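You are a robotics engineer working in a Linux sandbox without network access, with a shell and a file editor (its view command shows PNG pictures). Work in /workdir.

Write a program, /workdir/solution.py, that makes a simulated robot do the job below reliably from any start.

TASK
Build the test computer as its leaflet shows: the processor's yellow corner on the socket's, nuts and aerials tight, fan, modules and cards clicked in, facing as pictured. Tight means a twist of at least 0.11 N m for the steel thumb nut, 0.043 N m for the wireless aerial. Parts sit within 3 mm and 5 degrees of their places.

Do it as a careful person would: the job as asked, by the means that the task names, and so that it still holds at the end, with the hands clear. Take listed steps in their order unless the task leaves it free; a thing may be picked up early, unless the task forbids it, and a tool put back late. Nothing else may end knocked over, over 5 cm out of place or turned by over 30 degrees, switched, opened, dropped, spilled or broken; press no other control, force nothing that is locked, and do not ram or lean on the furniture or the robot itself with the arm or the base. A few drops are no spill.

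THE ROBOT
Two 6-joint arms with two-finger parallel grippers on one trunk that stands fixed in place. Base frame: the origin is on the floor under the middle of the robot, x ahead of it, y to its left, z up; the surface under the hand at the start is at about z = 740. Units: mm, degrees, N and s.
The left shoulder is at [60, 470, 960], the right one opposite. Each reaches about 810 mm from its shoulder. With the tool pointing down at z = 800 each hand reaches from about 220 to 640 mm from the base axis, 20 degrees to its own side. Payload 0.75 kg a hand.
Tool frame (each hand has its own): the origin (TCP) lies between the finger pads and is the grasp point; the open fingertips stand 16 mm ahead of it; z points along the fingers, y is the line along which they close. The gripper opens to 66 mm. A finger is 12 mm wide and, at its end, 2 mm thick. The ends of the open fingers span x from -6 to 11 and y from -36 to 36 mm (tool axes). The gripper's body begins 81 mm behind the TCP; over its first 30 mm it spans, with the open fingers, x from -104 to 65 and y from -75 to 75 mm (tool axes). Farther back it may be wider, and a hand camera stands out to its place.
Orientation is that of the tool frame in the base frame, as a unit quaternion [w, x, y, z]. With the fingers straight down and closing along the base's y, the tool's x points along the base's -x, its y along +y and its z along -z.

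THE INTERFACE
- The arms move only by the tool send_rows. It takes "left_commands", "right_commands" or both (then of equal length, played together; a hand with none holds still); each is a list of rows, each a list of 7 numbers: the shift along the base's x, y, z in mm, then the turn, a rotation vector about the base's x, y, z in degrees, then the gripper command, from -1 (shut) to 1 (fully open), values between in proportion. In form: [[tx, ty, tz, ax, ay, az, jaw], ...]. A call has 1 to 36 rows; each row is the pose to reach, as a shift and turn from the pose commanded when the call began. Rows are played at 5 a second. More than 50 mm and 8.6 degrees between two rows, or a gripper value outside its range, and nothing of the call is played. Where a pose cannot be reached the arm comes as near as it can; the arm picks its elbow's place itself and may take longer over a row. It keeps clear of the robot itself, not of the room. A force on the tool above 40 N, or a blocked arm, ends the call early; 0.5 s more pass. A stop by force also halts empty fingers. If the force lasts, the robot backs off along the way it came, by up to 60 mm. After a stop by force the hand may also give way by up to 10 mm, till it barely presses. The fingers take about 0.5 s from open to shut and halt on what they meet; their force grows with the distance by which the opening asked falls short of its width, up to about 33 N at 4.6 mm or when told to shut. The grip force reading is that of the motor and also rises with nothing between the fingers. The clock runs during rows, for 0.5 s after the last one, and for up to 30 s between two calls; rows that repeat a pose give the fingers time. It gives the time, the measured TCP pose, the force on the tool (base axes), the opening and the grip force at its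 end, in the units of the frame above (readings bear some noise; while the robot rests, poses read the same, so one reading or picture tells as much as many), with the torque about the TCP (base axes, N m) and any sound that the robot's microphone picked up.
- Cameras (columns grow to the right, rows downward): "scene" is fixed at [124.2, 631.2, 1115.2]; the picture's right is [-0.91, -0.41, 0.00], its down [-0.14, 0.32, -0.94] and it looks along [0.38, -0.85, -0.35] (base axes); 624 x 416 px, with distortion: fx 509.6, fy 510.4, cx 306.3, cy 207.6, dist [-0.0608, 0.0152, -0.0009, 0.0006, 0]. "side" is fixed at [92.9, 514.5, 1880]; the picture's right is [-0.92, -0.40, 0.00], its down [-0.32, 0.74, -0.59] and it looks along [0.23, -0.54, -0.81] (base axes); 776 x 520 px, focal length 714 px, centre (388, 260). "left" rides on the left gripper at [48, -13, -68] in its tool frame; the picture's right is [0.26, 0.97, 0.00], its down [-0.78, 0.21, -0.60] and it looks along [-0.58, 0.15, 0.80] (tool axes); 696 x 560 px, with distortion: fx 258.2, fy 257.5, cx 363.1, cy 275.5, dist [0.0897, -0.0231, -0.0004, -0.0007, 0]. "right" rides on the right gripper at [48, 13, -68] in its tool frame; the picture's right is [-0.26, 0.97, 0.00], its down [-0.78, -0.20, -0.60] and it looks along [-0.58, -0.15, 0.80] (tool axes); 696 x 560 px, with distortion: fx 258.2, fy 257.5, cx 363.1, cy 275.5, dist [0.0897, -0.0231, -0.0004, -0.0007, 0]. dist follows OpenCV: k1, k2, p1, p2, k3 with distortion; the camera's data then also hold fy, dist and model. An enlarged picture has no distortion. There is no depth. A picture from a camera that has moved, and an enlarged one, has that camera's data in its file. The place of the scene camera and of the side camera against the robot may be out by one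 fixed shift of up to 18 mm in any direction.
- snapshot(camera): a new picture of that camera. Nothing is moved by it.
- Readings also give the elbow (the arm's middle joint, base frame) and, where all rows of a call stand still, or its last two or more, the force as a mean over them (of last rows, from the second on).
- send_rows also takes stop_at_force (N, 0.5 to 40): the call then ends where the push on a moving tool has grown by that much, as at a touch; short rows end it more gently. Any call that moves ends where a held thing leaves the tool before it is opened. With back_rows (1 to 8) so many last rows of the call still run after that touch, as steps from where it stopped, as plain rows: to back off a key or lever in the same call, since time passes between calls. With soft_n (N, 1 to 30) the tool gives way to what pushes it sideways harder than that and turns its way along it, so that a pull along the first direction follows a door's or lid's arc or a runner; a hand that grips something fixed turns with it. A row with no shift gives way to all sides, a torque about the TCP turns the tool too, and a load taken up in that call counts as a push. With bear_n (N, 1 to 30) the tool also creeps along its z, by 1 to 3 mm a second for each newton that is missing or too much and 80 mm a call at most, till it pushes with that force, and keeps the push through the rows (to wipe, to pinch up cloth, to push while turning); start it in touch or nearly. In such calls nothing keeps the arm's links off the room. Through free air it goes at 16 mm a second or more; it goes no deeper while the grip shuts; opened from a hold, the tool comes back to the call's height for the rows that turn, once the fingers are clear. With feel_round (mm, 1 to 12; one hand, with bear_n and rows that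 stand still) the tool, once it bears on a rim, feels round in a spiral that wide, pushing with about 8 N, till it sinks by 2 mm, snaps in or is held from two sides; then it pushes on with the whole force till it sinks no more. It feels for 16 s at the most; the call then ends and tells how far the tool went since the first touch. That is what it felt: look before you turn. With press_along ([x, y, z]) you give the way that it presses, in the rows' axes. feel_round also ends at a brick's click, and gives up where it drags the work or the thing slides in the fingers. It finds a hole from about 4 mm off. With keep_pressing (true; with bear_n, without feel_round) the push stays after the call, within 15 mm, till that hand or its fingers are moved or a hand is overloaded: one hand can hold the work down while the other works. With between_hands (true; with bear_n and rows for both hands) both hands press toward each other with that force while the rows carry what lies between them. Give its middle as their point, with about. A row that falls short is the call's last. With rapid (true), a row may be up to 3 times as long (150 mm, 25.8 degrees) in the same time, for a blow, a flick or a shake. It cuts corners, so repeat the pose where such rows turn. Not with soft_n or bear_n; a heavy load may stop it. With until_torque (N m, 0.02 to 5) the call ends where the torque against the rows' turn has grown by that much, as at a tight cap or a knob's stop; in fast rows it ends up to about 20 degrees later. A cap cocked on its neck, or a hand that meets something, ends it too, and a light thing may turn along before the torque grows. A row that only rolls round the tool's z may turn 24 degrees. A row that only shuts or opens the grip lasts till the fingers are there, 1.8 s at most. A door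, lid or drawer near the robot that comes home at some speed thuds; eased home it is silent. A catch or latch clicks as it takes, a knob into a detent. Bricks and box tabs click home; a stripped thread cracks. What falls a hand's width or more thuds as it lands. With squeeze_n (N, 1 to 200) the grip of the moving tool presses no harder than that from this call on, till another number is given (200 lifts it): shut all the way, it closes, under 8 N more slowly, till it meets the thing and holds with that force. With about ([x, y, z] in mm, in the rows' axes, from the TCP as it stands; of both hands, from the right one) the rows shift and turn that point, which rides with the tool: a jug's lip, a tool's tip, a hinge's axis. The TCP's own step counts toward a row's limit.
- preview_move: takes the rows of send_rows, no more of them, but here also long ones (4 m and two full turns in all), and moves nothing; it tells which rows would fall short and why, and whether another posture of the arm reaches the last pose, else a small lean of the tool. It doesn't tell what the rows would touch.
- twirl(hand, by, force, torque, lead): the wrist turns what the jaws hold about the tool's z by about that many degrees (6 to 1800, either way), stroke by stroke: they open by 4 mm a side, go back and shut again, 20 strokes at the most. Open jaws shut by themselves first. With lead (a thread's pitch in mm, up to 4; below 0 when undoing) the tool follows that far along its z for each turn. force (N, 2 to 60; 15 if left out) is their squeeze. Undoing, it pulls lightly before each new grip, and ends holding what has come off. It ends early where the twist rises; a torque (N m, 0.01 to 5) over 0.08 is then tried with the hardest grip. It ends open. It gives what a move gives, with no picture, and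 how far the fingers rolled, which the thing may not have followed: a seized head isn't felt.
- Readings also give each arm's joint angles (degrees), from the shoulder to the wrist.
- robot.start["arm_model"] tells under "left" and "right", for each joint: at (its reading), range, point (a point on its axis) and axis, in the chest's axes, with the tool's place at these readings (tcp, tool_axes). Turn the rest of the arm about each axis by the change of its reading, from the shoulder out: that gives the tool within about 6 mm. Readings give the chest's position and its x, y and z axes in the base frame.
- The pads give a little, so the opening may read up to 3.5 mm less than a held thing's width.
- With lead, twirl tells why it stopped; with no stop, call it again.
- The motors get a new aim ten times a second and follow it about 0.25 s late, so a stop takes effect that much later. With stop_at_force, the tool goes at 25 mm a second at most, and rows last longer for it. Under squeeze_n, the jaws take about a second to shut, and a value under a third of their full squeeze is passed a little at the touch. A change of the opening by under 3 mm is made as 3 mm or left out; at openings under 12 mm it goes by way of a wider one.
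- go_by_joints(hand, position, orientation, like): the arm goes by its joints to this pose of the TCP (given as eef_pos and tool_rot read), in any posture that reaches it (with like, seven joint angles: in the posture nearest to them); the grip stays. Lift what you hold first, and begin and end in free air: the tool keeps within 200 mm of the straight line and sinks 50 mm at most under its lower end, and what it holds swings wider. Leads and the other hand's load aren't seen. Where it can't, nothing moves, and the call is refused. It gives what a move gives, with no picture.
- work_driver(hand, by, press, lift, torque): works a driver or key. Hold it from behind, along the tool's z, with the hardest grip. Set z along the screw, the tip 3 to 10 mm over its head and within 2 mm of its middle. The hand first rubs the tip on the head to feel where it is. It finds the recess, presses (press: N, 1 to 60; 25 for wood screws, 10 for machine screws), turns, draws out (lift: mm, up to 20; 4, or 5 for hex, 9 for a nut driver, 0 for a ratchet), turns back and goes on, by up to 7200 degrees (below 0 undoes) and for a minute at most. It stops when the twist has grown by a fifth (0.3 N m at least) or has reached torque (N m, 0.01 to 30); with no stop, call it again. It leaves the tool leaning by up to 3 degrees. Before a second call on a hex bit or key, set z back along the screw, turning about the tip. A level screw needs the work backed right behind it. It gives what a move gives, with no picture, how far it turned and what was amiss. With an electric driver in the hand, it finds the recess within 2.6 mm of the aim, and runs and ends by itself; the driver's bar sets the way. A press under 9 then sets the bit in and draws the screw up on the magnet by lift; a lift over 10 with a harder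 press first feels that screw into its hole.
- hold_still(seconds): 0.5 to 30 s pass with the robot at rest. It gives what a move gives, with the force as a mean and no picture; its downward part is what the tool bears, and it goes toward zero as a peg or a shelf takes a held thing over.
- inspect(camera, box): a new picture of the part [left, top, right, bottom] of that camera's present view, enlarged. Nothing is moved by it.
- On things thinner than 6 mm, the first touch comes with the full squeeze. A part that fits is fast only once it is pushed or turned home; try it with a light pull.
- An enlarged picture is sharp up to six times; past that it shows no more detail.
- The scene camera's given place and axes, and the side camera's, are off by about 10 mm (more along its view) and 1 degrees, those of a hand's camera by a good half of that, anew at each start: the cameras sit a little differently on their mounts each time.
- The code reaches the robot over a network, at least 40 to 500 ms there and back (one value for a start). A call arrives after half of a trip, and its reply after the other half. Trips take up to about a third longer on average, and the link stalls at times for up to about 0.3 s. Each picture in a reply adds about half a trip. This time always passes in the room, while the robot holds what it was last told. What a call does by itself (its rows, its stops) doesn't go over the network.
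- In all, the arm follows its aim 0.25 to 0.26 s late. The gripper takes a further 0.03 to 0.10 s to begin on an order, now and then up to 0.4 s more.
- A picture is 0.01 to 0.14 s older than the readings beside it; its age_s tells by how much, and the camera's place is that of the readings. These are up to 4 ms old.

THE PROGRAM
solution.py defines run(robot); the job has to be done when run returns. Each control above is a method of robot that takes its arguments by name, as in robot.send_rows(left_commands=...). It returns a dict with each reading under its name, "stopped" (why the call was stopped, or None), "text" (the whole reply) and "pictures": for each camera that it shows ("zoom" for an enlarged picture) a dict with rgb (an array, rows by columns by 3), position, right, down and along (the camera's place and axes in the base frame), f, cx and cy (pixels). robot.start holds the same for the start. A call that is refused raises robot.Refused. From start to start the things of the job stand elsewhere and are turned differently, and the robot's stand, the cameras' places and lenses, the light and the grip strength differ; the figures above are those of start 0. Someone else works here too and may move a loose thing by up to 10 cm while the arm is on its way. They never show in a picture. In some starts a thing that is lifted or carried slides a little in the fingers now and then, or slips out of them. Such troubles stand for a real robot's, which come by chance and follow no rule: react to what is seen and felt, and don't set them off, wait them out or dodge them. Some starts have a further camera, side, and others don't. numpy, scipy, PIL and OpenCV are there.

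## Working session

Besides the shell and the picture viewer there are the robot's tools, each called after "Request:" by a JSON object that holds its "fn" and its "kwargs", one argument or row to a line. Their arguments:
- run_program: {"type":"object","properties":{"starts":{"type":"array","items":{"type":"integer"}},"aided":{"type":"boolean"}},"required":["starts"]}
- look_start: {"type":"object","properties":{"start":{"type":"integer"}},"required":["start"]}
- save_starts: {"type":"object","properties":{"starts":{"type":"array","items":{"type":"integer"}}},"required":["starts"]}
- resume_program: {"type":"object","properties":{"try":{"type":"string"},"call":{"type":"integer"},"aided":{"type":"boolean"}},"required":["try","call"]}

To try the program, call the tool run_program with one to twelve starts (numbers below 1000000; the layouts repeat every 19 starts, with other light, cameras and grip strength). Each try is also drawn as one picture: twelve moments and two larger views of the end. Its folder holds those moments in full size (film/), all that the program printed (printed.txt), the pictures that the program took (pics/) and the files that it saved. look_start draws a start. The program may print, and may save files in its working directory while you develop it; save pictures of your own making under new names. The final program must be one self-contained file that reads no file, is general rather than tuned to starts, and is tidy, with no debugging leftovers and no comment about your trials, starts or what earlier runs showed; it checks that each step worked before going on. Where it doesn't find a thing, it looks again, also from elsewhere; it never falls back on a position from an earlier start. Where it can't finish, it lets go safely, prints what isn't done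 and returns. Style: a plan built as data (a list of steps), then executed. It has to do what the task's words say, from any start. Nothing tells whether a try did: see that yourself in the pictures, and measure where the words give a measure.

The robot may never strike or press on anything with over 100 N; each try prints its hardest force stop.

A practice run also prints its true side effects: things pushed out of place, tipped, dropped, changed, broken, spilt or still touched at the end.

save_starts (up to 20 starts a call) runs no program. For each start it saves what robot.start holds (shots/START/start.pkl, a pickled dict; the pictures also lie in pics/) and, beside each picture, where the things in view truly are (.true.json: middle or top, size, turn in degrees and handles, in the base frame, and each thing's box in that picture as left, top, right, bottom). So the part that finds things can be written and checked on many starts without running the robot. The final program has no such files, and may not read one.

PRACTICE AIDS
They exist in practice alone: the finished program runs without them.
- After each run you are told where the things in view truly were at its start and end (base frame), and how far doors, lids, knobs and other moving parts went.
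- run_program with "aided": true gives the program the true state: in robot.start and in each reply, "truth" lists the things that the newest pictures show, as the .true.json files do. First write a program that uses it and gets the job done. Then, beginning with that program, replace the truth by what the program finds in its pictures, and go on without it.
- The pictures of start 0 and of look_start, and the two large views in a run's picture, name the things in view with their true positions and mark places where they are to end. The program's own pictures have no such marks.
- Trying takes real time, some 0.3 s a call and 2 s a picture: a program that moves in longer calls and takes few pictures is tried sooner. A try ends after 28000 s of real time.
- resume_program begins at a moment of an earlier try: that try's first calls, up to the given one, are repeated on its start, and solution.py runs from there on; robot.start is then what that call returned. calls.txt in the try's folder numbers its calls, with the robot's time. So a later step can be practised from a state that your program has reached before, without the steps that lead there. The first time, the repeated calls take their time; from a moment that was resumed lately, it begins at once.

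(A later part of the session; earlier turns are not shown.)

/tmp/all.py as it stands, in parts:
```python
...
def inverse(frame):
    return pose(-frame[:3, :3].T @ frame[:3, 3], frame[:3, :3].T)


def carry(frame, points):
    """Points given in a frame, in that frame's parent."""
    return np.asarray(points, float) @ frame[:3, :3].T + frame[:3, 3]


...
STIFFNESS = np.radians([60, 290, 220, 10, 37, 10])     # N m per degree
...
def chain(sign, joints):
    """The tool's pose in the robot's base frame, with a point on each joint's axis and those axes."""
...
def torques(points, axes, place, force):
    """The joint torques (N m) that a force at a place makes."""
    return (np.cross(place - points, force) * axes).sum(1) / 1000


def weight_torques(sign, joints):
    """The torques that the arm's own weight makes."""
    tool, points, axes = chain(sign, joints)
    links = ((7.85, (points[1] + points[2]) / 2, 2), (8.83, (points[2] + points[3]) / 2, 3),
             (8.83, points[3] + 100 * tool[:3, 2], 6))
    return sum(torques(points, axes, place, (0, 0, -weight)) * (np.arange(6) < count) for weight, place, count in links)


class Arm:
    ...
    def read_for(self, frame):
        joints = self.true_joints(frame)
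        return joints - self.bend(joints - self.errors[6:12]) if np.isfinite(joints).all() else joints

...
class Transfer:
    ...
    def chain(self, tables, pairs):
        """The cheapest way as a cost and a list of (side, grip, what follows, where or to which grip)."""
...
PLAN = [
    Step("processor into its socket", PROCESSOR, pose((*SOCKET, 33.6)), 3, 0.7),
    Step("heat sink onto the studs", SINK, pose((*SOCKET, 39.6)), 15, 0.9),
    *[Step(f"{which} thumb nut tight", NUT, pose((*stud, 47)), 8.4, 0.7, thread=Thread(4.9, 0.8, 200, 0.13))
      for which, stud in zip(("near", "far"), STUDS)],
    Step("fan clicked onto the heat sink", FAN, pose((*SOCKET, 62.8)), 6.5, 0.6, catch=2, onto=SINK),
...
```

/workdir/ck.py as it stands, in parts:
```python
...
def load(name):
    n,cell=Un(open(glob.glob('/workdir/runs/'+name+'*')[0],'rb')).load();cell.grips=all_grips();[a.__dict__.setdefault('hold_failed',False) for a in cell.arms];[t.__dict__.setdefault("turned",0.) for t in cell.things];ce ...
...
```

View /tmp/a.png

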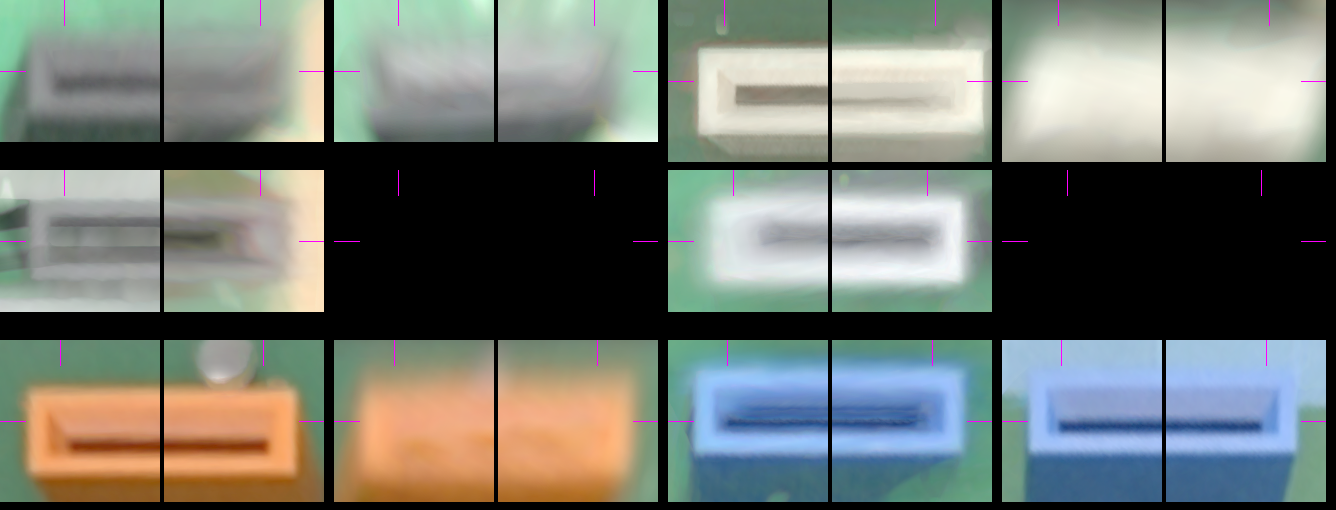

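```bash
cd /workdir && cat > t1.py <<'E'
from ck import *
for n in ('020_start9/ck_0060','033_start0/ck_0078','033_start9/ck_0062','037_start0/ck_0071','037_start0/ck_1607','037_start3/ck_0062'):
    try: c=load(n)
    except Exception as e: print(n,e);continue
    print(n,*[(a.errors[12:15].round(3).tolist(),len(a.sightings)) for a in c.arms])
c=load('037_start0/ck_0673');a=c.arms[1];place=PLAN[5].place;q=a.read_for(place@inverse(a.in_hand));_,P,A=chain(a.sign,q);pt=carry(inverse(a.base),place[:3,3])
J=np.radians(np.cross(A,pt-P)).T;tau=torques(P,A,pt,np.array([0,0,-20.]));C=np.insert(a.errors[12:15],[0,2,3],0)
print(q,tau,weight_torques(a.sign,q),'apparent',J@(C*tau),'servo',J@(tau/STIFFNESS))
E
./py t1.py
```

```text
020_start9/ck_0060 ([-0.0, -0.025, -0.015], 13) ([-0.001, -0.002, -0.005], 10)
033_start0/ck_0078 ([0.003, -0.001, -0.007], 11) ([-0.007, 0.032, 0.022], 9)
033_start9/ck_0062 ([-0.011, -0.003, -0.001], 10) ([0.001, 0.014, -0.012], 10)
037_start0/ck_0071 ([-0.005, -0.004, -0.004], 11) ([0.0, 0.006, -0.003], 9)
037_start0/ck_1607 ([-0.0, 0.017, 0.085], 71) ([-0.001, -0.007, -0.025], 101)
037_start3/ck_0062 ([-0.008, 0.002, 0.016], 10) ([-0.007, -0.028, 0.033], 10)
[42.23   nan   nan   nan   nan   nan] [ 0.   12.31   nan   nan   nan   nan] [nan nan nan nan nan nan] apparent [nan nan nan] servo [nan nan nan]
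```

```bash
cd /workdir && ls && wc -l src/*.py && cat src/e_board.py
```

```text
__pycache__
armfit.py
armlib.py
bak_src_1
bak_src_2
bak_src_3
bak_src_4
bak_src_5
bak_src_6
big.py
build.py
ck.py
closeload.py
col.py
col2.py
data
dev.py
e1.py
edit.py
exp.py
explib.py
fb2.py
fb3.py
fb4.py
fb5.py
fingfit.py
fingfit2.py
fitboard.py
fparts.py
ftray.py
hooks.py
kin.py
lagfit.py
lg.py
m4.py
mapspecks.py
mparts.py
mv.py
offline.py
pics
py
remap.py
runs
sfm.py
sfm2.py
sh.py
shots
solution.py
src
start0
t.py
t1.py
tclose.py
tfind.py
tmeasure.py
tplan.py
truths.py
tsearch.py
vis.py
   111 src/a_geom.py
   158 src/b_shape.py
   144 src/c_view.py
    40 src/d_fit.py
    54 src/e_board.py
    62 src/f_parts.py
    77 src/g_hand.py
   116 src/h_sight.py
   230 src/i_search.py
   167 src/j_arm.py
   354 src/k_cell.py
   121 src/l_survey.py
   138 src/m_grips.py
   144 src/n_scene.py
   186 src/o_plan.py
   213 src/p_hold.py
   223 src/q_build.py
   136 src/r_run.py
  2674 total
from d_fit import *


# ---------------------------------------------------------------- the bench
# The world's frame lies on the table under the middle of the mainboard; the ports are on its +y side.

TABLE, FRONT = 740.0, -206.0
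MAT, PCB, SLOT_TOP = 12.0, 29.6, 37.6

# The small bright components on the circuit board, which serve as landmarks.
SPECKS = np.insert(np.reshape([
    -101.64, 25.17, -98.48, 115.53, -94.19, -82.96, -91.88, -24.22, -87.18, 9.39, -91.22, 14.86, -86.90, 79.13,
    -83.72, 126.30, -73.98, -91.84, -75.67, -31.06, -68.14, -28.62, -71.37, 6.35, -68.37, 33.45, -80.78, 41.53,
    -75.36, 56.29, -73.65, 77.71, -68.08, 77.83, -80.99, 94.33, -76.67, 99.41, -73.62, 105.32, -74.21, 111.12,
    -52.72, -89.55, -52.69, -84.84, -59.97, -13.40, -64.58, 101.26, -67.14, 118.95, -55.72, 120.30, -65.06, 126.94,
    -41.39, -96.46, -42.30, -90.64, -46.25, -46.23, -42.89, -41.02, -37.49, -21.76, -37.83, -13.56, -38.76, -6.00,
    -38.76, 39.66, -38.81, 43.87, -42.68, 75.19, -43.61, 105.02, -23.75, -95.27, -35.98, -85.65, -24.43, -82.57,
    -23.86, -77.52, -34.50, -71.98, -36.36, -35.04, -25.76, -2.94, -33.58, 33.49, -30.61, 57.77, -27.40, 95.48,
    -32.61, 112.31, -33.44, 128.15, -11.45, -73.36, -11.95, -57.48, -21.97, -53.63, -8.65, -49.16, -16.44, -42.90,
    -14.93, -6.15, -9.01, -5.86, -9.09, 0.34, -12.91, 2.76, -13.00, 9.19, -7.87, 10.49, -9.07, 24.51, -20.83, 25.99,
    -8.55, 47.42, -15.66, 49.86, -11.71, 54.84, -10.93, 63.28, -20.42, 82.61, -6.53, -75.87, -0.39, -72.18,
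    3.32, -16.20, -2.50, 37.51, 6.43, 63.70, -1.84, 93.08, -1.97, 119.81, 13.72, -92.16, 19.07, -90.73, 14.82, -66.61,
    10.15, -61.85, 17.40, -47.86, 16.66, 2.22, 34.64, -93.51, 28.35, -93.02, 29.55, -88.26, 31.12, -78.98,
    35.33, -67.66, 28.57, -19.84, 35.05, 68.84, 42.20, -97.31, 38.46, -92.55, 40.55, -65.39, 46.65, -56.07,
    41.22, 70.74, 59.88, -55.89, 62.66, -41.38, 58.62, -20.40, 64.83, 68.81, 59.96, 73.15, 73.78, -64.73,
    76.36, -54.76, 77.90, -14.09, 79.98, -1.46, 71.40, 25.21, 73.42, 32.18, 81.12, 50.46, 69.18, 56.20, 76.87, 91.63,
    89.77, -64.56, 88.28, -57.92, 94.31, -50.74, 89.21, -42.54, 83.04, -8.17, 96.37, -7.26, 89.68, -2.78,
    94.39, 22.68, 86.50, 57.95, 96.59, 63.84, 99.88, -52.84, 104.42, -19.80, 97.47, 51.27, 105.30, 52.90,
    102.39, 83.23, 97.46, 88.19, 101.84, 92.72], (-1, 2)), 2, PCB, axis=1)

SLOTS = {"right memory": (36, -31, 132.8, 8.2), "left memory": (36, 104.95, 132.8, 8.2),
         "orange": (-4.1, -83.95, 28.7, 10.2), "yellow": (66.7, -83.95, 54.8, 10.2),
         "graphics": (-57.9, 49.2, 8.2, 92), "sound": (-98.9, 75, 10.2, 28.5)}
SOCKET = (36, 37)
STUDS = [(-24, 37), (96, 37)]
POSTS = [(-84.7, -127), (84.7, -127)]
STUD_TOP, POST_SEAT, POST_TOP = 55.4, 42.4, 50.2

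MAINBOARD = Shape(
    [box(0, 0, 240, 290, MAT, 18), box(0, 15.2, 225.5, 244.2, PCB - 1.6, PCB), box(*SOCKET, 47.9, 47.9, PCB, 33.6),
     box(-69.1, -53.3, 34, 35, PCB, 38.6), box(36, 79.7, 66, 5.5, PCB, 36.3), box(36, -6.2, 68, 7.8, PCB, 35.2)]
    + [box(*slot, PCB, SLOT_TOP) for slot in SLOTS.values()]
    + [box(x, 129.7, 16, 14, PCB, 43.3) for x in (-19.6, 14.3, 50.4, 85.3)]
    + [solid for stud in STUDS for solid in (rod(*stud, 8.9, PCB, 38.9), rod(*stud, 5, 38.9, STUD_TOP))]
    + [solid for post in POSTS for solid in (rod(*post, 12.5, 18, POST_SEAT), rod(*post, 5.9, POST_SEAT, POST_TOP))], spacing=5)

# The tray under the mainboard, with the holders for the cards and the processor's pedestal.
HOLDERS = [(55, -185, 137.5, 12), (55, -230, 137.5, 12), (10, -295, 34, 12), (85, -295, 59, 12), (-65, -252, 12, 97),
           (-125, -252, 12, 34)]
TRAY = Shape([box(-15, 0, 300, 690, -MAT, MAT), box(-120, 200, 28, 28, MAT, 22)]
             + [box(*holder, MAT, 21) for holder in HOLDERS], spacing=12)
DECK = Shape([box(-30, 0, 420, 1280, 770, 835)] + [rod(60, y, diameter, 835, top) for y in (-470, 470)
                                                   for diameter, top in ((210, 860), (140, 1000))], spacing=60)
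FLOOR = Shape([box(FRONT - 200, 0, 400, 1600, -1, 0)], spacing=25)
```

```bash
cd /workdir && cat src/k_cell.py
```

```text
from j_arm import *


# ---------------------------------------------------------------- moving among the things

class Setback(Exception):
    """A step did not go as planned; the message says how."""


class Stopped(Setback):
    """The robot has ended a move early."""


class NoWay(Setback):
    """An arm cannot get to a pose through free air."""


class NoRoom(Setback):
    """No hand can get at a part."""


class Thing:
    """Something on the table, with its pose where that is known."""

    def __init__(self, name, shape, frame=None, kind=None, veil=0.0, fitted=False):
        self.name, self.shape, self.frame, self.kind, self.veil = name, shape, frame, kind, veil
        self.holder, self.fitted = None, fitted     # a thing that is fitted moves with the mainboard
        self.turned = 0.0                           # how far it has been turned down its thread

    @property
    def middle(self):
        return carry(self.frame, self.shape.middle)


def ball_gap(balls, others):
    """The least distance from each set of balls to some other balls."""
    flat = balls.reshape(-1, 4)
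    gaps = [(cdist(flat[first:first + 8000, :3], others[:, :3]) - others[:, 3]).min(1) for first in range(0, len(flat), 8000)]
    return (np.concatenate(gaps).reshape(balls.shape[:-1]) - balls[..., 3]).min(-1)


class Cell:
    """The robot and what it knows of the table."""

    def __init__(self, robot):
        self.robot = robot
        self.arms = [Arm(side, robot.start) for side in ("left", "right")]
        self.things, self.grips, self.heard, self.slides = [], {}, "", 0
        self.random, self.setbacks = np.random.default_rng(0), 0
        for arm in self.arms:
            self.anchor(arm)

    def other(self, arm):
        return self.arms[1 - self.arms.index(arm)]

    def whims(self, count):
        """Random worths that grow with a step's setbacks, so that a choice that has failed is not made again and again."""
        return self.setbacks * self.random.random(count)

    def call(self, control, **arguments):
        try:
            reply = getattr(self.robot, control)(**arguments)
        except self.robot.Refused as refusal:
            raise Setback(f"the robot has refused: {refusal}") from refusal
        for arm in self.arms:
            arm.note(reply)
            if arm.held and arm.held.holder is arm:
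                arm.held.frame = arm.tool @ arm.in_hand
        self.heard += reply["text"]
        return reply

    def anchor(self, arm):
        """Commands the pose that holds an arm where it stands, as all later rows count from the commanded pose."""
        arm.start_afresh()
        x, y, z, w = Rotation.from_matrix(arm.command[:3, :3]).as_quat()
        with contextlib.suppress(Setback):
            self.call("go_by_joints", hand=arm.side, position=arm.command[:3, 3].tolist(), orientation=[w, x, y, z],
                      like=np.insert(arm.read, 2, 0).tolist())

    def room(self, balls, skip=()):
        """How far each ball is from the table and from the things that lie on it, up to 30 mm."""
        flat = balls.reshape(-1, 4)
        room = np.minimum(flat[:, 2] - flat[:, 3], 30)
        for thing in self.things:
            if thing.frame is None or thing in skip or any(arm.held is thing for arm in self.arms):
                continue
            shape = thing.shape
            top = carry(thing.frame, shape.corners)[:, 2].max()
            near = np.nonzero(flat[:, 2] - flat[:, 3] - top < room)[0]
            local = carry(inverse(thing.frame), flat[near, :3])
            close = norm(local - np.clip(local, shape.low, shape.high), axis=1) - flat[near, 3] < room[near]
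            near, local = near[close], local[close]
            for part in range(0, len(near), 8000):
                some = near[part:part + 8000]
                room[some] = np.minimum(room[some], depth_in(shape.solids, local[part:part + 8000]).min(1) - flat[some, 3])
        return room.reshape(balls.shape[:-1])

    def load_balls(self, arm, gap=None):
        """Balls that fill a gripper and what it holds, in its tool frame."""
        balls = hand_balls(arm.sign, arm.gap if gap is None else gap)
        return np.vstack([balls, carry_balls(arm.in_hand, arm.held.shape.balls)]) if arm.held else balls

    def arm_balls(self, arm, with_load=True):
        balls = self.load_balls(arm) if with_load else hand_balls(arm.sign, arm.gap)
        return np.vstack([carry_balls(arm.tool, balls), arm.link_balls(arm.read)])

    def send(self, arm, reads, gaps=None, loads=None, relax=False, **options):
        """Plays joint readings to be reached, one a row, with the jaws' openings and the joint torques to push with.

        With relax, the command ends in the middle of the joints' friction, where they do not creep.
        """
        poses = []
        for index, read in enumerate(reads):
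            arm.lean = np.clip(arm.lean + (read - arm.aim) / 0.08, -1, 1)
            arm.trim = arm.trim * np.exp(-np.abs(read - arm.aim).max() / 25)
            arm.aim = read
            aim = read + arm.lag(read, arm.lean) + arm.trim + (0 if loads is None else loads[index] / STIFFNESS)
            poses.append(chain(arm.sign, aim)[0])
        if relax:
            arm.lean = arm.lean * 0.0
            poses.append(chain(arm.sign, arm.aim + arm.lag(arm.aim, arm.lean) + arm.trim)[0])
        gaps = [arm.jaw] * len(poses) if gaps is None else gaps
        rows, last = [], arm.command
        for frame, gap in zip(poses, gaps):
            distance, angle = apart(last, frame)
            rows += [(step, gap) for step in between(last, frame, int(max(distance / 48, angle / 8.3)) + 1)]
            last = frame
        while rows:
            count = next((index for index, (frame, _) in enumerate(rows[:36]) if apart(arm.command, frame)[1] > 160), 36)
            batch, rows = rows[:count], rows[count:]
            commands = [[*offset(arm.command, frame), float(np.clip(gap / 33 - 1, -1, 1))] for frame, gap in batch]
            reply = self.call("send_rows", **{arm.side + "_commands": commands}, **options)
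            arm.command, arm.jaw = batch[-1]
            if reply["stopped"] or "out of reach" in reply["text"]:
                self.anchor(arm)
                raise Stopped(f"the {arm.side} arm was {reply['stopped'] or 'kept from its aim'}")
        return reply

    def line(self, arm, frame, pace=12, **options):
        """Moves the tool straight to a pose, by so many millimetres a row."""
        start = arm.tool_at(arm.aim)
        distance, angle = apart(start, frame)
        reads = [arm.read_for(step) for step in between(start, frame, int(max(distance, 4 * angle) / pace) + 1)]
        if not np.isfinite(reads).all():
            raise Setback(f"the {arm.side} arm does not reach")
        return self.send(arm, reads + reads[-1:] * 2, **options)

    def trim(self, arm, share=0.6):
        """Corrects the commands to come by a share of how far the tool now is from its aim."""
        change = share * arm.correction(offset(arm.tool, arm.tool_at(arm.aim)))
        arm.lean = np.where(np.abs(change) > 0.15, np.sign(change), arm.lean)
        arm.trim = np.clip(arm.trim + change, -1.5, 1.5)

    def close_in(self, arm, frame, direction, stops=(9, 4), relax=False):
        """Comes to a pose along a direction, stopping short of it to make up for the arm's sag and friction."""
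        direction = np.asarray(direction)
        if (frame[:3, 3] - arm.tool[:3, 3]) @ direction < stops[0] + 3:
            self.line(arm, shifted(frame, -(stops[0] + 6) * direction), 7)
        for short in stops:
            self.line(arm, shifted(frame, -short * direction), 7)
            self.trim(arm)
        return self.line(arm, frame, 5, relax=relax)

    def land(self, arm, frame, direction, stops, points, tolerance):
        """Closes in on a pose till some points of the tool miss their places by little, sideways and along the way.

        Gives whether they came near; if not, something is in the way.
        """
        blocked = 0
        for attempt in range(5):
            self.close_in(arm, frame, direction, stops if attempt == 0 else stops[-2:], relax=True)
            miss = carry(arm.tool, points) - carry(frame, points)
            along = miss @ direction
            miss = np.array([norm(miss - np.outer(along, direction), axis=1).max(), abs(along.mean())])
            blocked += miss.max() > 3
            if (miss < np.multiply(tolerance, 1 + 0.25 * attempt)).all() or blocked > 1:
                break
        return miss.max() < 3

    def leeway(self, arm, start, end, meeting):
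        """How much room, up to 16 mm, a way leaves that is straight in the joints; less will do near its ends."""
        count = int(np.abs((end - start) * [1, 1, 0.8, 0.4, 0.4, 0.3]).max() / 1.5) + 2
        reads = np.linspace(start, end, count)
        base, bend = arm.base, arm.bend((start + end) / 2)
        balls = carry_balls(np.array([base @ chain(arm.sign, read + bend)[0] for read in reads]), self.load_balls(arm))
        gone, left = (norm(balls[..., :3] - balls[index, :, :3], axis=-1) for index in (0, -1))
        room = self.room(balls)
        leeway = room[room < np.minimum(room[0] + 0.25 * gone, np.maximum(room[-1], 0) + 0.25 * left) - 1.5].min(initial=16)
        others = self.arm_balls(self.other(arm))
        others = others[others[:, 3] > 4]
        if leeway < 4 or ball_gap(np.array([arm.link_balls(read) for read in reads[::3]]), others).min() < 12:
            return 0
        large = balls[0, :, 3] > 4
        room = ball_gap(balls[:, large, None], others)
        near_end = np.maximum(room[-1], 3) + 0.3 * left[:, large] if meeting else np.inf
        return leeway * (room > np.minimum(np.minimum(room[0] + 0.3 * gone[:, large], near_end) - 1.5, 24)).all()

    def raised(self, arm, read, height):
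        """The posture that lifts the tool by a height, drawn toward the shoulder as far as its reach needs."""
        tool = arm.tool_at(read)
        inward = unit((arm.shoulder - tool[:3, 3]) * [1, 1, 0])
        for draw in (0, 20, 50, 100):
            frame = shifted(tool, draw * inward + [0, 0, height])
            if arm.margin(frame) > -4:
                return arm.read_for(frame)
        return read - np.array([0, 0.12, 0, 0, 0, 0]) * height

    def route(self, arm, goal, meeting=False):
        """Postures by which an arm gets to a posture without touching anything, and the room that they leave; or None."""
        if not np.isfinite(goal).all():
            return None
        known, heights = {}, sorted(itertools.product((0, 40, 90, 160), repeat=2), key=sum)

        def leeway(start, end):
            key = start.tobytes() + end.tobytes()
            if key not in known:
                known[key] = self.leeway(arm, start, end, meeting and end is goal)
            return known[key]
        ups, downs = ({height: [self.raised(arm, read, height)] * (height > 0) for height in (0, 40, 90, 160)}
                      for read in (arm.aim, goal))
        hubs = [[], [self.raised(arm, (arm.aim + goal) / 2, 200)]] + [[arm.rest]] * (not arm.held)
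        for need, hub, (up, down) in itertools.product((16, 8, 4), hubs, heights):
            way = [arm.aim, *ups[up], *hub, *downs[down], goal]
            if all(leeway(start, end) >= need for start, end in zip(way, way[1:])):
                return way, [leeway(start, end) for start, end in zip(way, way[1:])]
        return None

    def go(self, arm, goal):
        """Takes an arm to a posture through free air, moving the other arm aside if need be."""
        other = self.other(arm)
        way = self.route(arm, goal, other.held is not None)
        if way is None and not other.held and np.abs(other.read - other.rest).max() > 5:
            self.follow(other, self.route(other, other.rest))
            way = self.route(arm, goal)
        if way is None and self.room(carry_balls(arm.tool, self.load_balls(arm))).min() < 2:
            self.send(arm, list(np.linspace(arm.aim, self.raised(arm, arm.aim, 40), 9)[1:]), relax=True)
            way = self.route(arm, goal, other.held is not None)
        self.follow(arm, way)

    def follow(self, arm, way):
        """Goes along a route, the slower the less room it leaves."""
        if way is None:
            raise NoWay(f"no free way for the {arm.side} arm")
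        (postures, leeways), reads, arm.local = way, [], np.eye(4)
        for start, end, leeway in zip(postures, postures[1:], leeways):
            sweep = np.abs((end - start) * [10, 10, 8, 5, 5, 4.5]).max()
            count = int(sweep / (leeway * (1.6 if arm.held else 2.25))) + 2
            share = np.arange(1, count + 1) / count
            reads += list(start + np.outer(share - 0.09 * np.sin(2 * np.pi * share), end - start))
        self.send(arm, reads + reads[-1:] * 2, relax=True)
        if apart(arm.tool, arm.tool_at(arm.aim))[0] > 25:
            self.anchor(arm)
            raise Stopped(f"the {arm.side} arm has not got to its aim")

    def travel(self, arm, frame):
        self.go(arm, arm.read_for(frame))

    def press(self, arm, frames, point, forces):
        """Goes through some poses while it pushes down, at a point of the world, with a force for each."""
        reads = [arm.read_for(frame) for frame in frames]
        if not np.isfinite(reads).all():
            raise Setback(f"the {arm.side} arm does not reach")
        _, points, axes = chain(arm.sign, reads[-1])
        load = torques(points, axes, carry(inverse(arm.base), point), -arm.base[2, :3])
        return self.send(arm, reads, loads=np.outer(np.broadcast_to(forces, len(reads)), load))

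    def jaws(self, arm, gap, **options):
        """Opens or shuts a gripper where it stands."""
        commands = [[0.0] * 6 + [float(np.clip(gap / 33 - 1, -1, 1))]] * 2
        arm.jaw = gap
        reply = self.call("send_rows", **{arm.side + "_commands": commands}, **options)
        if reply["stopped"]:
            self.anchor(arm)
        return reply

    # ------------------------------------------------------------ looking

    def view_of(self, arm, picture):
        """A hand camera's picture, placed in the world, and the joint readings that it was taken at."""
        camera = pose(picture["position"], square(np.stack([picture[axis] for axis in ("right", "down", "along")], 1)))
        read = unchain(arm.sign, camera @ inverse(arm.mount))
        view = View(picture, arm.tool_at(read) @ arm.eye)
        view.arm, view.read, view.picture, view.mat = arm, read, picture, arm.mat
        mask_fingers(view, arm.tool_at(read), arm.gap)
        other = self.other(arm)
        balls = np.vstack([carry_balls(other.tool, BODY_BALLS), other.link_balls(other.read)])
        for *middle, radius in carry_balls(inverse(view.camera), balls):
            if middle[2] > 0.5 * norm(middle):
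                cv2.circle(view.free, view.pixels(np.array(middle)).astype(int).tolist(),
                           int(view.focal[0] * radius / middle[2]), 0, -1)
        mask_fingers(view, other.tool, other.gap, 1.5)
        return view

    def look(self, arm, points=None, doubt=(1.5, 0.25)):
        """Takes a picture, and an enlarged one of some points; where the mainboard shows, it tells the arm's errors."""
        arm.local = np.eye(4)
        view = self.view_of(arm, self.robot.snapshot(camera=arm.side)["pictures"][arm.side])
        view.close = None if points is None else self.zoom(view, points)
        target = SPECKS.mean(0) if points is None else points.mean(0)
        views, least = [view] + [view.close] * bool(view.close), 7 if doubt[0] < 2 else 14
        apparent, count, information = board_by_specks(views, *doubt, int(20 + 60 * doubt[1]))
        specks = SPECKS[view.shows(view.project(SPECKS))]
        if count < 12 and points is not None and (norm(specks - target, axis=1) < 150).sum() > 15:
            views += filter(None, [self.zoom(view, specks[np.argsort(norm(specks - target, axis=1))[:40]])])
            apparent, count, information = board_by_specks(views, *doubt, 40)
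        if count < least and specks_in_sight(view.camera) > 40:
            (apparent, count, information), least = board_by_specks(views, doubt[0] + 6, doubt[1] + 0.7, 80), 13
        view.doubt = 0.7
        if count >= least:
            there = about(-target)[:3]
            view.doubt = min(np.sqrt(0.01 + np.trace(there @ np.linalg.solve(information, there.T)) / 3), 0.7)
            view.camera, change = inverse(apparent) @ view.camera, self.follow_board(apparent)
            if count >= 14:
                arm.learn(view.read, change @ apparent, information)
            arm.local = view.camera @ inverse(arm.tool_at(view.read) @ arm.eye)
        if view.close:
            view.close.camera, view.close.doubt = view.camera, view.doubt
        return view

    def looks(self, arms, points):
        """Pictures of some points by some hands, taken anew if they show that the mainboard has slid."""
        slides = self.slides
        views = [self.look(arm, points) for arm in arms if arm]
        return views if slides == self.slides else [self.look(arm, points) for arm in arms if arm]

    def follow_board(self, apparent):
        """Where the mainboard has slid, moves the world's frame with it; gives that change of frame."""
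        slide = offset(np.eye(4), apparent) * [1, 1, 0, 0, 0, 1]
        if norm(slide * [1, 1, 0, 0, 0, 2]) < 2 or not any(thing.fitted for thing in self.things):
            return np.eye(4)
        change, self.slides = inverse(nudged(np.eye(4), slide)), self.slides + 1
        for thing in self.things:
            if thing.frame is not None and not thing.fitted:
                thing.frame = change @ thing.frame
        for arm in self.arms:
            arm.rebase(change)
        return change

    def zoom(self, view, points, margin=8):
        """An enlarged picture of some points of a view that was just taken; None where that would show no more."""
        pixels = view.project(points)
        low, high = np.maximum(pixels.min(0) - margin, 0), np.minimum(pixels.max(0) + margin, view.size - 1)
        share = max(((high - low) / view.size).max(), 1 / 6)
        if (high <= low).any() or share > 0.6:
            return None
        half = share * (view.size - 1) / 2
        middle = np.clip((low + high) / 2, half, view.size - 1 - half)
        corners = np.r_[middle - half, middle + half].round().astype(int).tolist()
        picture = self.robot.inspect(camera=view.arm.side, box=corners)["pictures"]["zoom"]
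        scale = 0.5 if share < 0.3 else 0.75
        return self.view_of(view.arm, dict(
            picture, rgb=cv2.resize(picture["rgb"], None, fx=scale, fy=scale, interpolation=cv2.INTER_AREA),
            f=picture["f"] * scale, fy=picture.get("fy", picture["f"]) * scale,
            cx=(picture["cx"] + 0.5) * scale - 0.5, cy=(picture["cy"] + 0.5) * scale - 0.5))
```

```bash
cd /workdir && cat src/q_build.py src/r_run.py
```

```text
from p_hold import *


# ---------------------------------------------------------------- building the parts in

STROKE_STEP = 6     # degrees a row, in turning a part down its thread


class Thread(typing.NamedTuple):
    travel: float       # how far the part goes down its thread
    pitch: float
    squeeze: float      # the grip, which slips before the thread can strip
    twist: float        # the torque at which a stroke ends


class Step(typing.NamedTuple):
    title: str
    kind: Kind
    place: np.ndarray   # where the part comes to sit; one with a thread, before it is turned
    mouth: float        # how far above that it enters
    play: float         # by how much it may miss sideways there
    catch: float = 0.0  # how far above its place it meets a catch that it has to be pushed past
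    thread: Thread = None
    onto: Kind = None   # the part that it lies on


def foot_of(part):
    """Some points at the lower end of a part, in its own frame."""
    low = part.shape.points[part.shape.points[:, 2] < 5]
    return low[pick_some(12, len(low))]


def misfit(part, place, frame):
    """How far a pose is from a place: sideways, in height, in angle, and in the height of its body's highest corner."""
    step, body = offset(place, frame), part.shape.solids[0]
    angle = np.degrees(np.arccos(min(frame[2, 2], 1))) if part.kind.round else norm(step[3:])
    return np.array([norm(step[:2]), abs(step[2]), angle, step[2] + np.abs(frame[2, :2]) @ body[3:5]])


def push_home(cell, part, place):
    """Pushes a held part down harder and harder till it clicks, or stands on a rim; gives whether it clicked."""
    arm, force, heights = part.holder, 0, []
    for more in range(4, 37, 4):
        heights.append(part.frame[2, 3] - place[2, 3])
        gives_way = misfit(part, place, part.frame)[0] > 4 or heights[-1] < -4
        if "snap" in cell.heard or gives_way or (force >= 16 and heights[-1] > max(heights[1] - 0.5, 3)):
            break
        tool = above(place, max(heights[-1] - 1, 0)) @ inverse(arm.in_hand)
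        cell.press(arm, [tool] * 4, place[:3, 3], [(force + more) / 2, more, more, more])
        force = more
    tool = above(place, max(part.frame[2, 3] - place[2, 3], 0)) @ inverse(arm.in_hand)
    cell.press(arm, [tool] * 4, place[:3, 3], force * np.array([0.6, 0.3, 0, 0]))
    return "snap" in cell.heard


def seen_at(cell, part, place, arms):
    """The pose near a place at which the hands' cameras see a part, and how well its edges support that."""
    views = cell.looks(arms, around(part, place))
    length = part.shape.solids[0, 3]
    starts = [place] + [place @ pose((0, 0, 2.5), ry(np.degrees(rise / length))) for rise in (-2.5, 2.5) if length > 30]
    return max((fit(part.shape, start, [view.close or view for view in views], (2.5, 1.5, 1, 0.6, 0.35),
                    (start, trust(1.5, 3)), hiders(cell, part)) for start in starts), key=lambda found: found[1])


def sits(cell, part, step):
    """Whether a part, as it was last seen, sits at a step's place; if so, it is taken to be just there."""
    allowed = (4, 3, 8, 3.5) if step.catch else (2.2, 1.7, 4, 2.5)
    for place in step.place @ cell.grips[part.kind].alike:
        if (misfit(part, place, part.frame) < allowed).all():
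            part.frame = place
            return True
    return False


def check_seat(cell, part, step, arms):
    """Makes sure by the look of it that a part that was left at a step's place sits there."""
    left_at = part.frame
    part.frame, support = seen_at(cell, part, left_at, arms)
    if support < 0.3 or not sits(cell, part, step):
        part.frame = left_at
        locate(cell, part)
        if not sits(cell, part, step):
            raise Setback(f"the {part.name} does not sit in its place")


def true_place(cell, step, arms):
    """A step's place, moved with the part that it lies on."""
    for base in cell.things:
        if step.onto and base.kind is step.onto:
            step_aside = offset(base.frame, seen_at(cell, base, base.frame, arms)[0])
            return nudged(step.place, np.clip(step_aside * [1, 1, 0, 0, 0, 1], -1.3, 1.3))
    return step.place


def set_in(cell, part, step):
    """Lines a held part up with its place, lowers it, clicks it in where that is asked, and lets go."""
    arm, foot = part.holder, foot_of(part)
    carry_over(cell, part, step.place, step.mouth + np.array([14, 20, 9]))
    watcher = vantage(cell, [cell.other(arm)], part, carry(part.frame, foot), [(arm.tool @ arm.eye)[:3, 3]], -0.5)
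    goal, cell.heard = true_place(cell, step, (arm, watcher)), ""
    for attempt in range(4):
        gauge(cell, part, watcher)
        place, gap = place_for_hand(cell, part, goal)
        cell.land(arm, above(place, step.mouth + 2.5) @ inverse(arm.in_hand), DOWN, (8, 4), carry(arm.in_hand, foot),
                  (step.play, 2))
        ease_down(cell, part, place, step.catch, 1 if step.catch and not attempt else 4)
        gauge(cell, part, watcher)
        aside, height, angle, _ = misfit(part, place, part.frame)
        if (height < step.mouth + 1 and aside < 3.5 and angle < 6 and push_home(cell, part, place)
                if step.catch else height < min(0.5 * step.mouth, 2)) or "snap" in cell.heard:
            let_go(cell, arm, gap, place)
            return check_seat(cell, part, step, (arm, watcher))
        cell.line(arm, above(arm.tool, step.mouth + 14 - height), 5, relax=True)
    arm.hold_failed = True
    raise Setback(f"the {part.name} does not go in")


def put_down(cell, part, place):
    arm = part.holder
    carry_over(cell, part, place, (20, 15, 30))
    gauge(cell, part)
    place, gap = place_for_hand(cell, part, place)
    cell.close_in(arm, above(place, 2) @ inverse(arm.in_hand), DOWN, (10, 5))
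    ease_down(cell, part, place, -5, 1)
    let_go(cell, arm, gap, place)


def hand_over(cell, part, grip, width, place):
    giver, taker = part.holder, cell.other(part.holder)
    cell.travel(giver, place @ inverse(giver.in_hand))
    check_hold(cell, giver)
    take(cell, taker, part, grip, width, min(width + 10, OPEN))
    let_go(cell, giver, min(giver.width + 10, OPEN))
    gauge(cell, part)


def bring(cell, part, goal, pushed=False):
    """Takes a part from grip to grip till it is held by one that suits a goal; without a goal, sets it aside."""
    for _ in range(12):
        arm, grips, action, target = Transfer(cell, part, goal, pushed).solve()
        if not part.holder:
            pick_up(cell, arm, part, grips)
        elif action == "hand over":
            hand_over(cell, part, *target)
        elif action == "put down":
            put_down(cell, part, target)
            if goal is None:
                return
            locate(cell, part)
        else:
            return
    raise Setback(f"the {part.name} does not get into a fitting grip")


def longest_run(good):
    """Where the longest stretch of true values begins, and its length, for each row."""
    lengths = np.zeros((len(good), good.shape[1] + 1), int)
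    for column in reversed(range(good.shape[1])):
        lengths[:, column] = (lengths[:, column + 1] + 1) * good[:, column]
    return lengths.argmax(1), lengths.max(1)


def best_stroke(cell, part, seat):
    """The arm, opening and tool poses, in the part's frame, that turn a round part clockwise by the most at one go."""
    grips = cell.grips[part.kind]
    grips = grips.only(grips.frames[:, 2, 2] < -0.25)
    turns = np.array([pose(rotation=rz(-angle)) for angle in range(0, 720, STROKE_STEP)])
    poses = turns @ grips.frames[:, None]
    prices = 25 * grips.flaws + 150 * (1 + grips.frames[:, 2, 2])
    options, best = [], (-np.inf, None)
    for arm in cell.arms:
        good = arm.margin(above(seat, 12) @ poses) > 2
        good[good] = arm.margin(seat @ poses[good]) > 2
        worths = np.minimum(STROKE_STEP * longest_run(good)[1], 290) - prices
        options += [(worth, arm, index, good[index]) for index, worth in enumerate(worths) if good[index].any()]
    for hope, arm, index, good in sorted(options, key=lambda option: -option[0])[:150]:
        for spare, price in ((14, 0), (8, 25)) if hope > best[0] else ():
            balls = hand_balls(arm.sign, grips.widths[index] + spare)
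            room = cell.room(carry_balls(seat @ poses[index, :len(turns) // 2], balls), [part]) - needed_room(balls)
            (first,), (count,) = longest_run(good[None] & np.tile(room.min(1) > 2, 2))
            count = min(count, 290 // STROKE_STEP)
            worth = STROKE_STEP * count - prices[index] - price
            if count > 3 and worth > best[0]:
                best = worth, (arm, grips.widths[index], spare, poses[index, first:first + count])
    if best[1] is None:
        raise Setback(f"there is no room to turn the {part.name}")
    return best[1]


def tighten(cell, part, step):
    """Turns a part down its thread, stroke by stroke, till fresh grips in a row meet the twist that is asked."""
    thread, start = step.thread, step.place
    seat = above(start, -thread.travel)
    arm, width, spare, stroke = best_stroke(cell, part, seat)
    place = part.frame = above(start, -min(thread.pitch * part.turned / 360, thread.travel))
    cell.go(cell.other(arm), cell.other(arm).rest)
    approach(cell, arm, part, place @ stroke[0], width + spare)
    stops, done, whole, first = 0, 0, 360 * thread.travel / thread.pitch, part.turned
    while stops < (2 if part.turned > 0.85 * whole else 4):
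        if part.turned > first:
            cell.send(arm, [arm.read_for(place @ grip) for grip in [*stroke[done::-1], stroke[0]]], relax=True)
        if part.turned > first + 1.6 * whole + 360:
            raise Setback(f"the {part.name} does not get tight")
        cell.look(arm)
        tool = place @ stroke[0]
        if (np.abs(carry(inverse(tool), arm.tool[:3, 3])) > (2, 1.3, 2.5)).any():
            cell.land(arm, tool, tool[:3, 2], (14, 8, 4) if part.turned == first else (7, 3.5), [(0, 0, TIP)], (1.3, 2))
        cell.jaws(arm, 0, squeeze_n=thread.squeeze)
        if not -4.5 < arm.gap - width < 2.5:
            cell.jaws(arm, width + spare, squeeze_n=200)
            draw_back(cell, arm, part)
            raise Setback(f"the {arm.side} hand did not get hold of the {part.name}")
        try:
            cell.send(arm, [arm.read_for(place @ grip) for grip in stroke[1:]], until_torque=thread.twist)
            done, stops = len(stroke) - 1, 0
        except Stopped as stop:
            done = np.argmin([apart(place @ grip, arm.tool)[1] for grip in stroke])
            stops = (stops + 1 if done <= 4 else 1) * ("torque" in str(stop))
        cell.jaws(arm, width + spare, squeeze_n=200)
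        part.turned += STROKE_STEP * max(done, 1)
        place = part.frame = above(start, -min(thread.pitch * part.turned / 360, thread.travel))
    draw_back(cell, arm, part)
    check_seat(cell, part, step._replace(place=seat), (arm,))
from q_build import *


# ---------------------------------------------------------------- the job

def card_step(title, kind, slot):
    x, y, length, width = SLOTS[slot]
    return Step(title, kind, pose((x, y, SLOT_TOP - TAB), rz(0 if length > width else -90)), TAB, 0.9, catch=4.5)


PLAN = [
    Step("processor into its socket", PROCESSOR, pose((*SOCKET, 33.6)), 3, 0.7),
    Step("heat sink onto the studs", SINK, pose((*SOCKET, 39.6)), 15, 0.9),
    *[Step(f"{which} thumb nut tight", NUT, pose((*stud, 47)), 8.4, 0.7, thread=Thread(4.9, 0.8, 200, 0.13))
      for which, stud in zip(("near", "far"), STUDS)],
    Step("fan clicked onto the heat sink", FAN, pose((*SOCKET, 62.8)), 6.5, 0.6, catch=2, onto=SINK),
    card_step("left memory stick clicked in", MEMORY, "left memory"),
    card_step("right memory stick clicked in", MEMORY, "right memory"),
    card_step("orange module clicked in", ORANGE, "orange"),
    card_step("yellow module clicked in", YELLOW, "yellow"),
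    card_step("graphics card clicked in", GRAPHICS, "graphics"),
    card_step("sound card clicked in", SOUND, "sound"),
    *[Step(f"{which} aerial tight", AERIAL, pose((*post, 44)), 6.2, 0.8, thread=Thread(1.8, 0.6, 26, 0.06))
      for which, post in zip(("far", "near"), POSTS[::-1])],
]


def covers(other, part, place):
    """Whether a loose thing lies on a part that is at some place, or over it."""
    lifted = np.vstack([carry(above(place, height), part.shape.skin[::3]) for height in (6, 12, 20)])
    return depth_in(other.shape.solids, carry(inverse(other.frame), lifted)).min() < -1


def loose_things(cell, but):
    return [thing for thing in cell.things if thing.kind and not thing.fitted and thing.frame is not None and thing is not but]


def choose_part(cell, step):
    """The part for a step: one that is in hand, else the nearest of its kind that lies free."""
    def trouble(part):
        if part.frame is None or part.holder:
            return -1 if part.holder else np.inf
        covered = any(covers(other, part, part.frame) for other in loose_things(cell, part))
        return norm(part.middle - step.place[:3, 3]) + 20 * hindrance(cell, part, None, []) + 1000 * covered
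    return min((part for part in cell.things if part.kind is step.kind and not part.fitted), key=trouble)


def hindrance(cell, part, place, gone):
    """How awkward it would be to hold a part where it lies, and at a place, if some things were gone."""
    things, cell.things = cell.things, [thing for thing in cell.things if thing not in gone]
    transfer, cell.things = Transfer(cell, part, place), things
    return min(transfer.start.min(), 40) + (place is not None) * min(transfer.end.min(), 40)


def clear_round(cell, part, place):
    """Sets aside the loose parts that lie on a part or on its place, or that keep the hands from either."""
    loose = sorted(loose_things(cell, part), key=lambda other: min(
        ball_gap(carry_balls(frame, part.shape.balls), carry_balls(other.frame, other.shape.balls)) for frame in (part.frame, place)))
    gone = [other for other in loose if covers(other, part, place) or (not part.holder and covers(other, part, part.frame))]
    spoilt = hindrance(cell, part, place, gone) - 10
    if spoilt > 0 and spoilt > hindrance(cell, part, place, loose):
        choices = [[*gone, *more] for count in (1, 2, 3) for more in itertools.combinations(loose[:6 - count], count)]
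        gone = min([gone] + choices, key=lambda some: hindrance(cell, part, place, some) + 7 * len(some))
    for other in sorted(set(gone), key=lambda other: -other.middle[2]):
        empty_hands(cell)
        locate(cell, other)
        bring(cell, other, None)
    return bool(gone)


def empty_hands(cell):
    for arm in cell.arms:
        if arm.held:
            bring(cell, arm.held, None)


def build_in(cell, step):
    """Gets a part for a step, frees it and its place, and sets it in; gives the part."""
    part = choose_part(cell, step)
    if not part.holder:
        empty_hands(cell)
        locate(cell, part)
    if clear_round(cell, part, step.place):
        locate(cell, part)
    if step.catch or part.holder or not sits(cell, part, step):
        bring(cell, part, step.place, step.catch > 0)
        set_in(cell, part, step)
    part.fitted = True
    return part


def carry_out(cell, step):
    """Does a step, and goes at it anew after each setback."""
    part = None
    for cell.setbacks in range(12):
        try:
            for arm in cell.arms:
                check_hold(cell, arm)
            part = part or build_in(cell, step)
            return tighten(cell, part, step) if step.thread else None
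        except (Setback, ValueError) as setback:
            print(f"{step.title}: {setback}")
    raise Setback("a step has failed too often")


def set_down(cell, arm):
    """Lowers what a hand holds straight down till it stands on something, and lets go."""
    with contextlib.suppress(Setback):
        ease_down(cell, arm.held, above(arm.held.frame, -250), 0, 1)
    let_go(cell, arm, min(arm.width + 12, OPEN), arm.held.frame)


def withdraw(cell):
    """Puts down what the hands still hold and takes them away from the work."""
    for arm in cell.arms * 2:
        with contextlib.suppress(Setback, ValueError):
            check_hold(cell, arm)
            if arm.held:
                bring(cell, arm.held, None)
        with contextlib.suppress(Setback):
            if arm.held:
                set_down(cell, arm)
            cell.go(arm, arm.rest)


def run(robot):
    cell, done = Cell(robot), 0
    cell.grips = all_grips()
    try:
        take_stock(cell)
        for step in PLAN:
            carry_out(cell, step)
            done += 1
    except Setback as setback:
        print(f"Not done, as {setback}: " + ", ".join(step.title for step in PLAN[done:]))
    withdraw(cell)
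```

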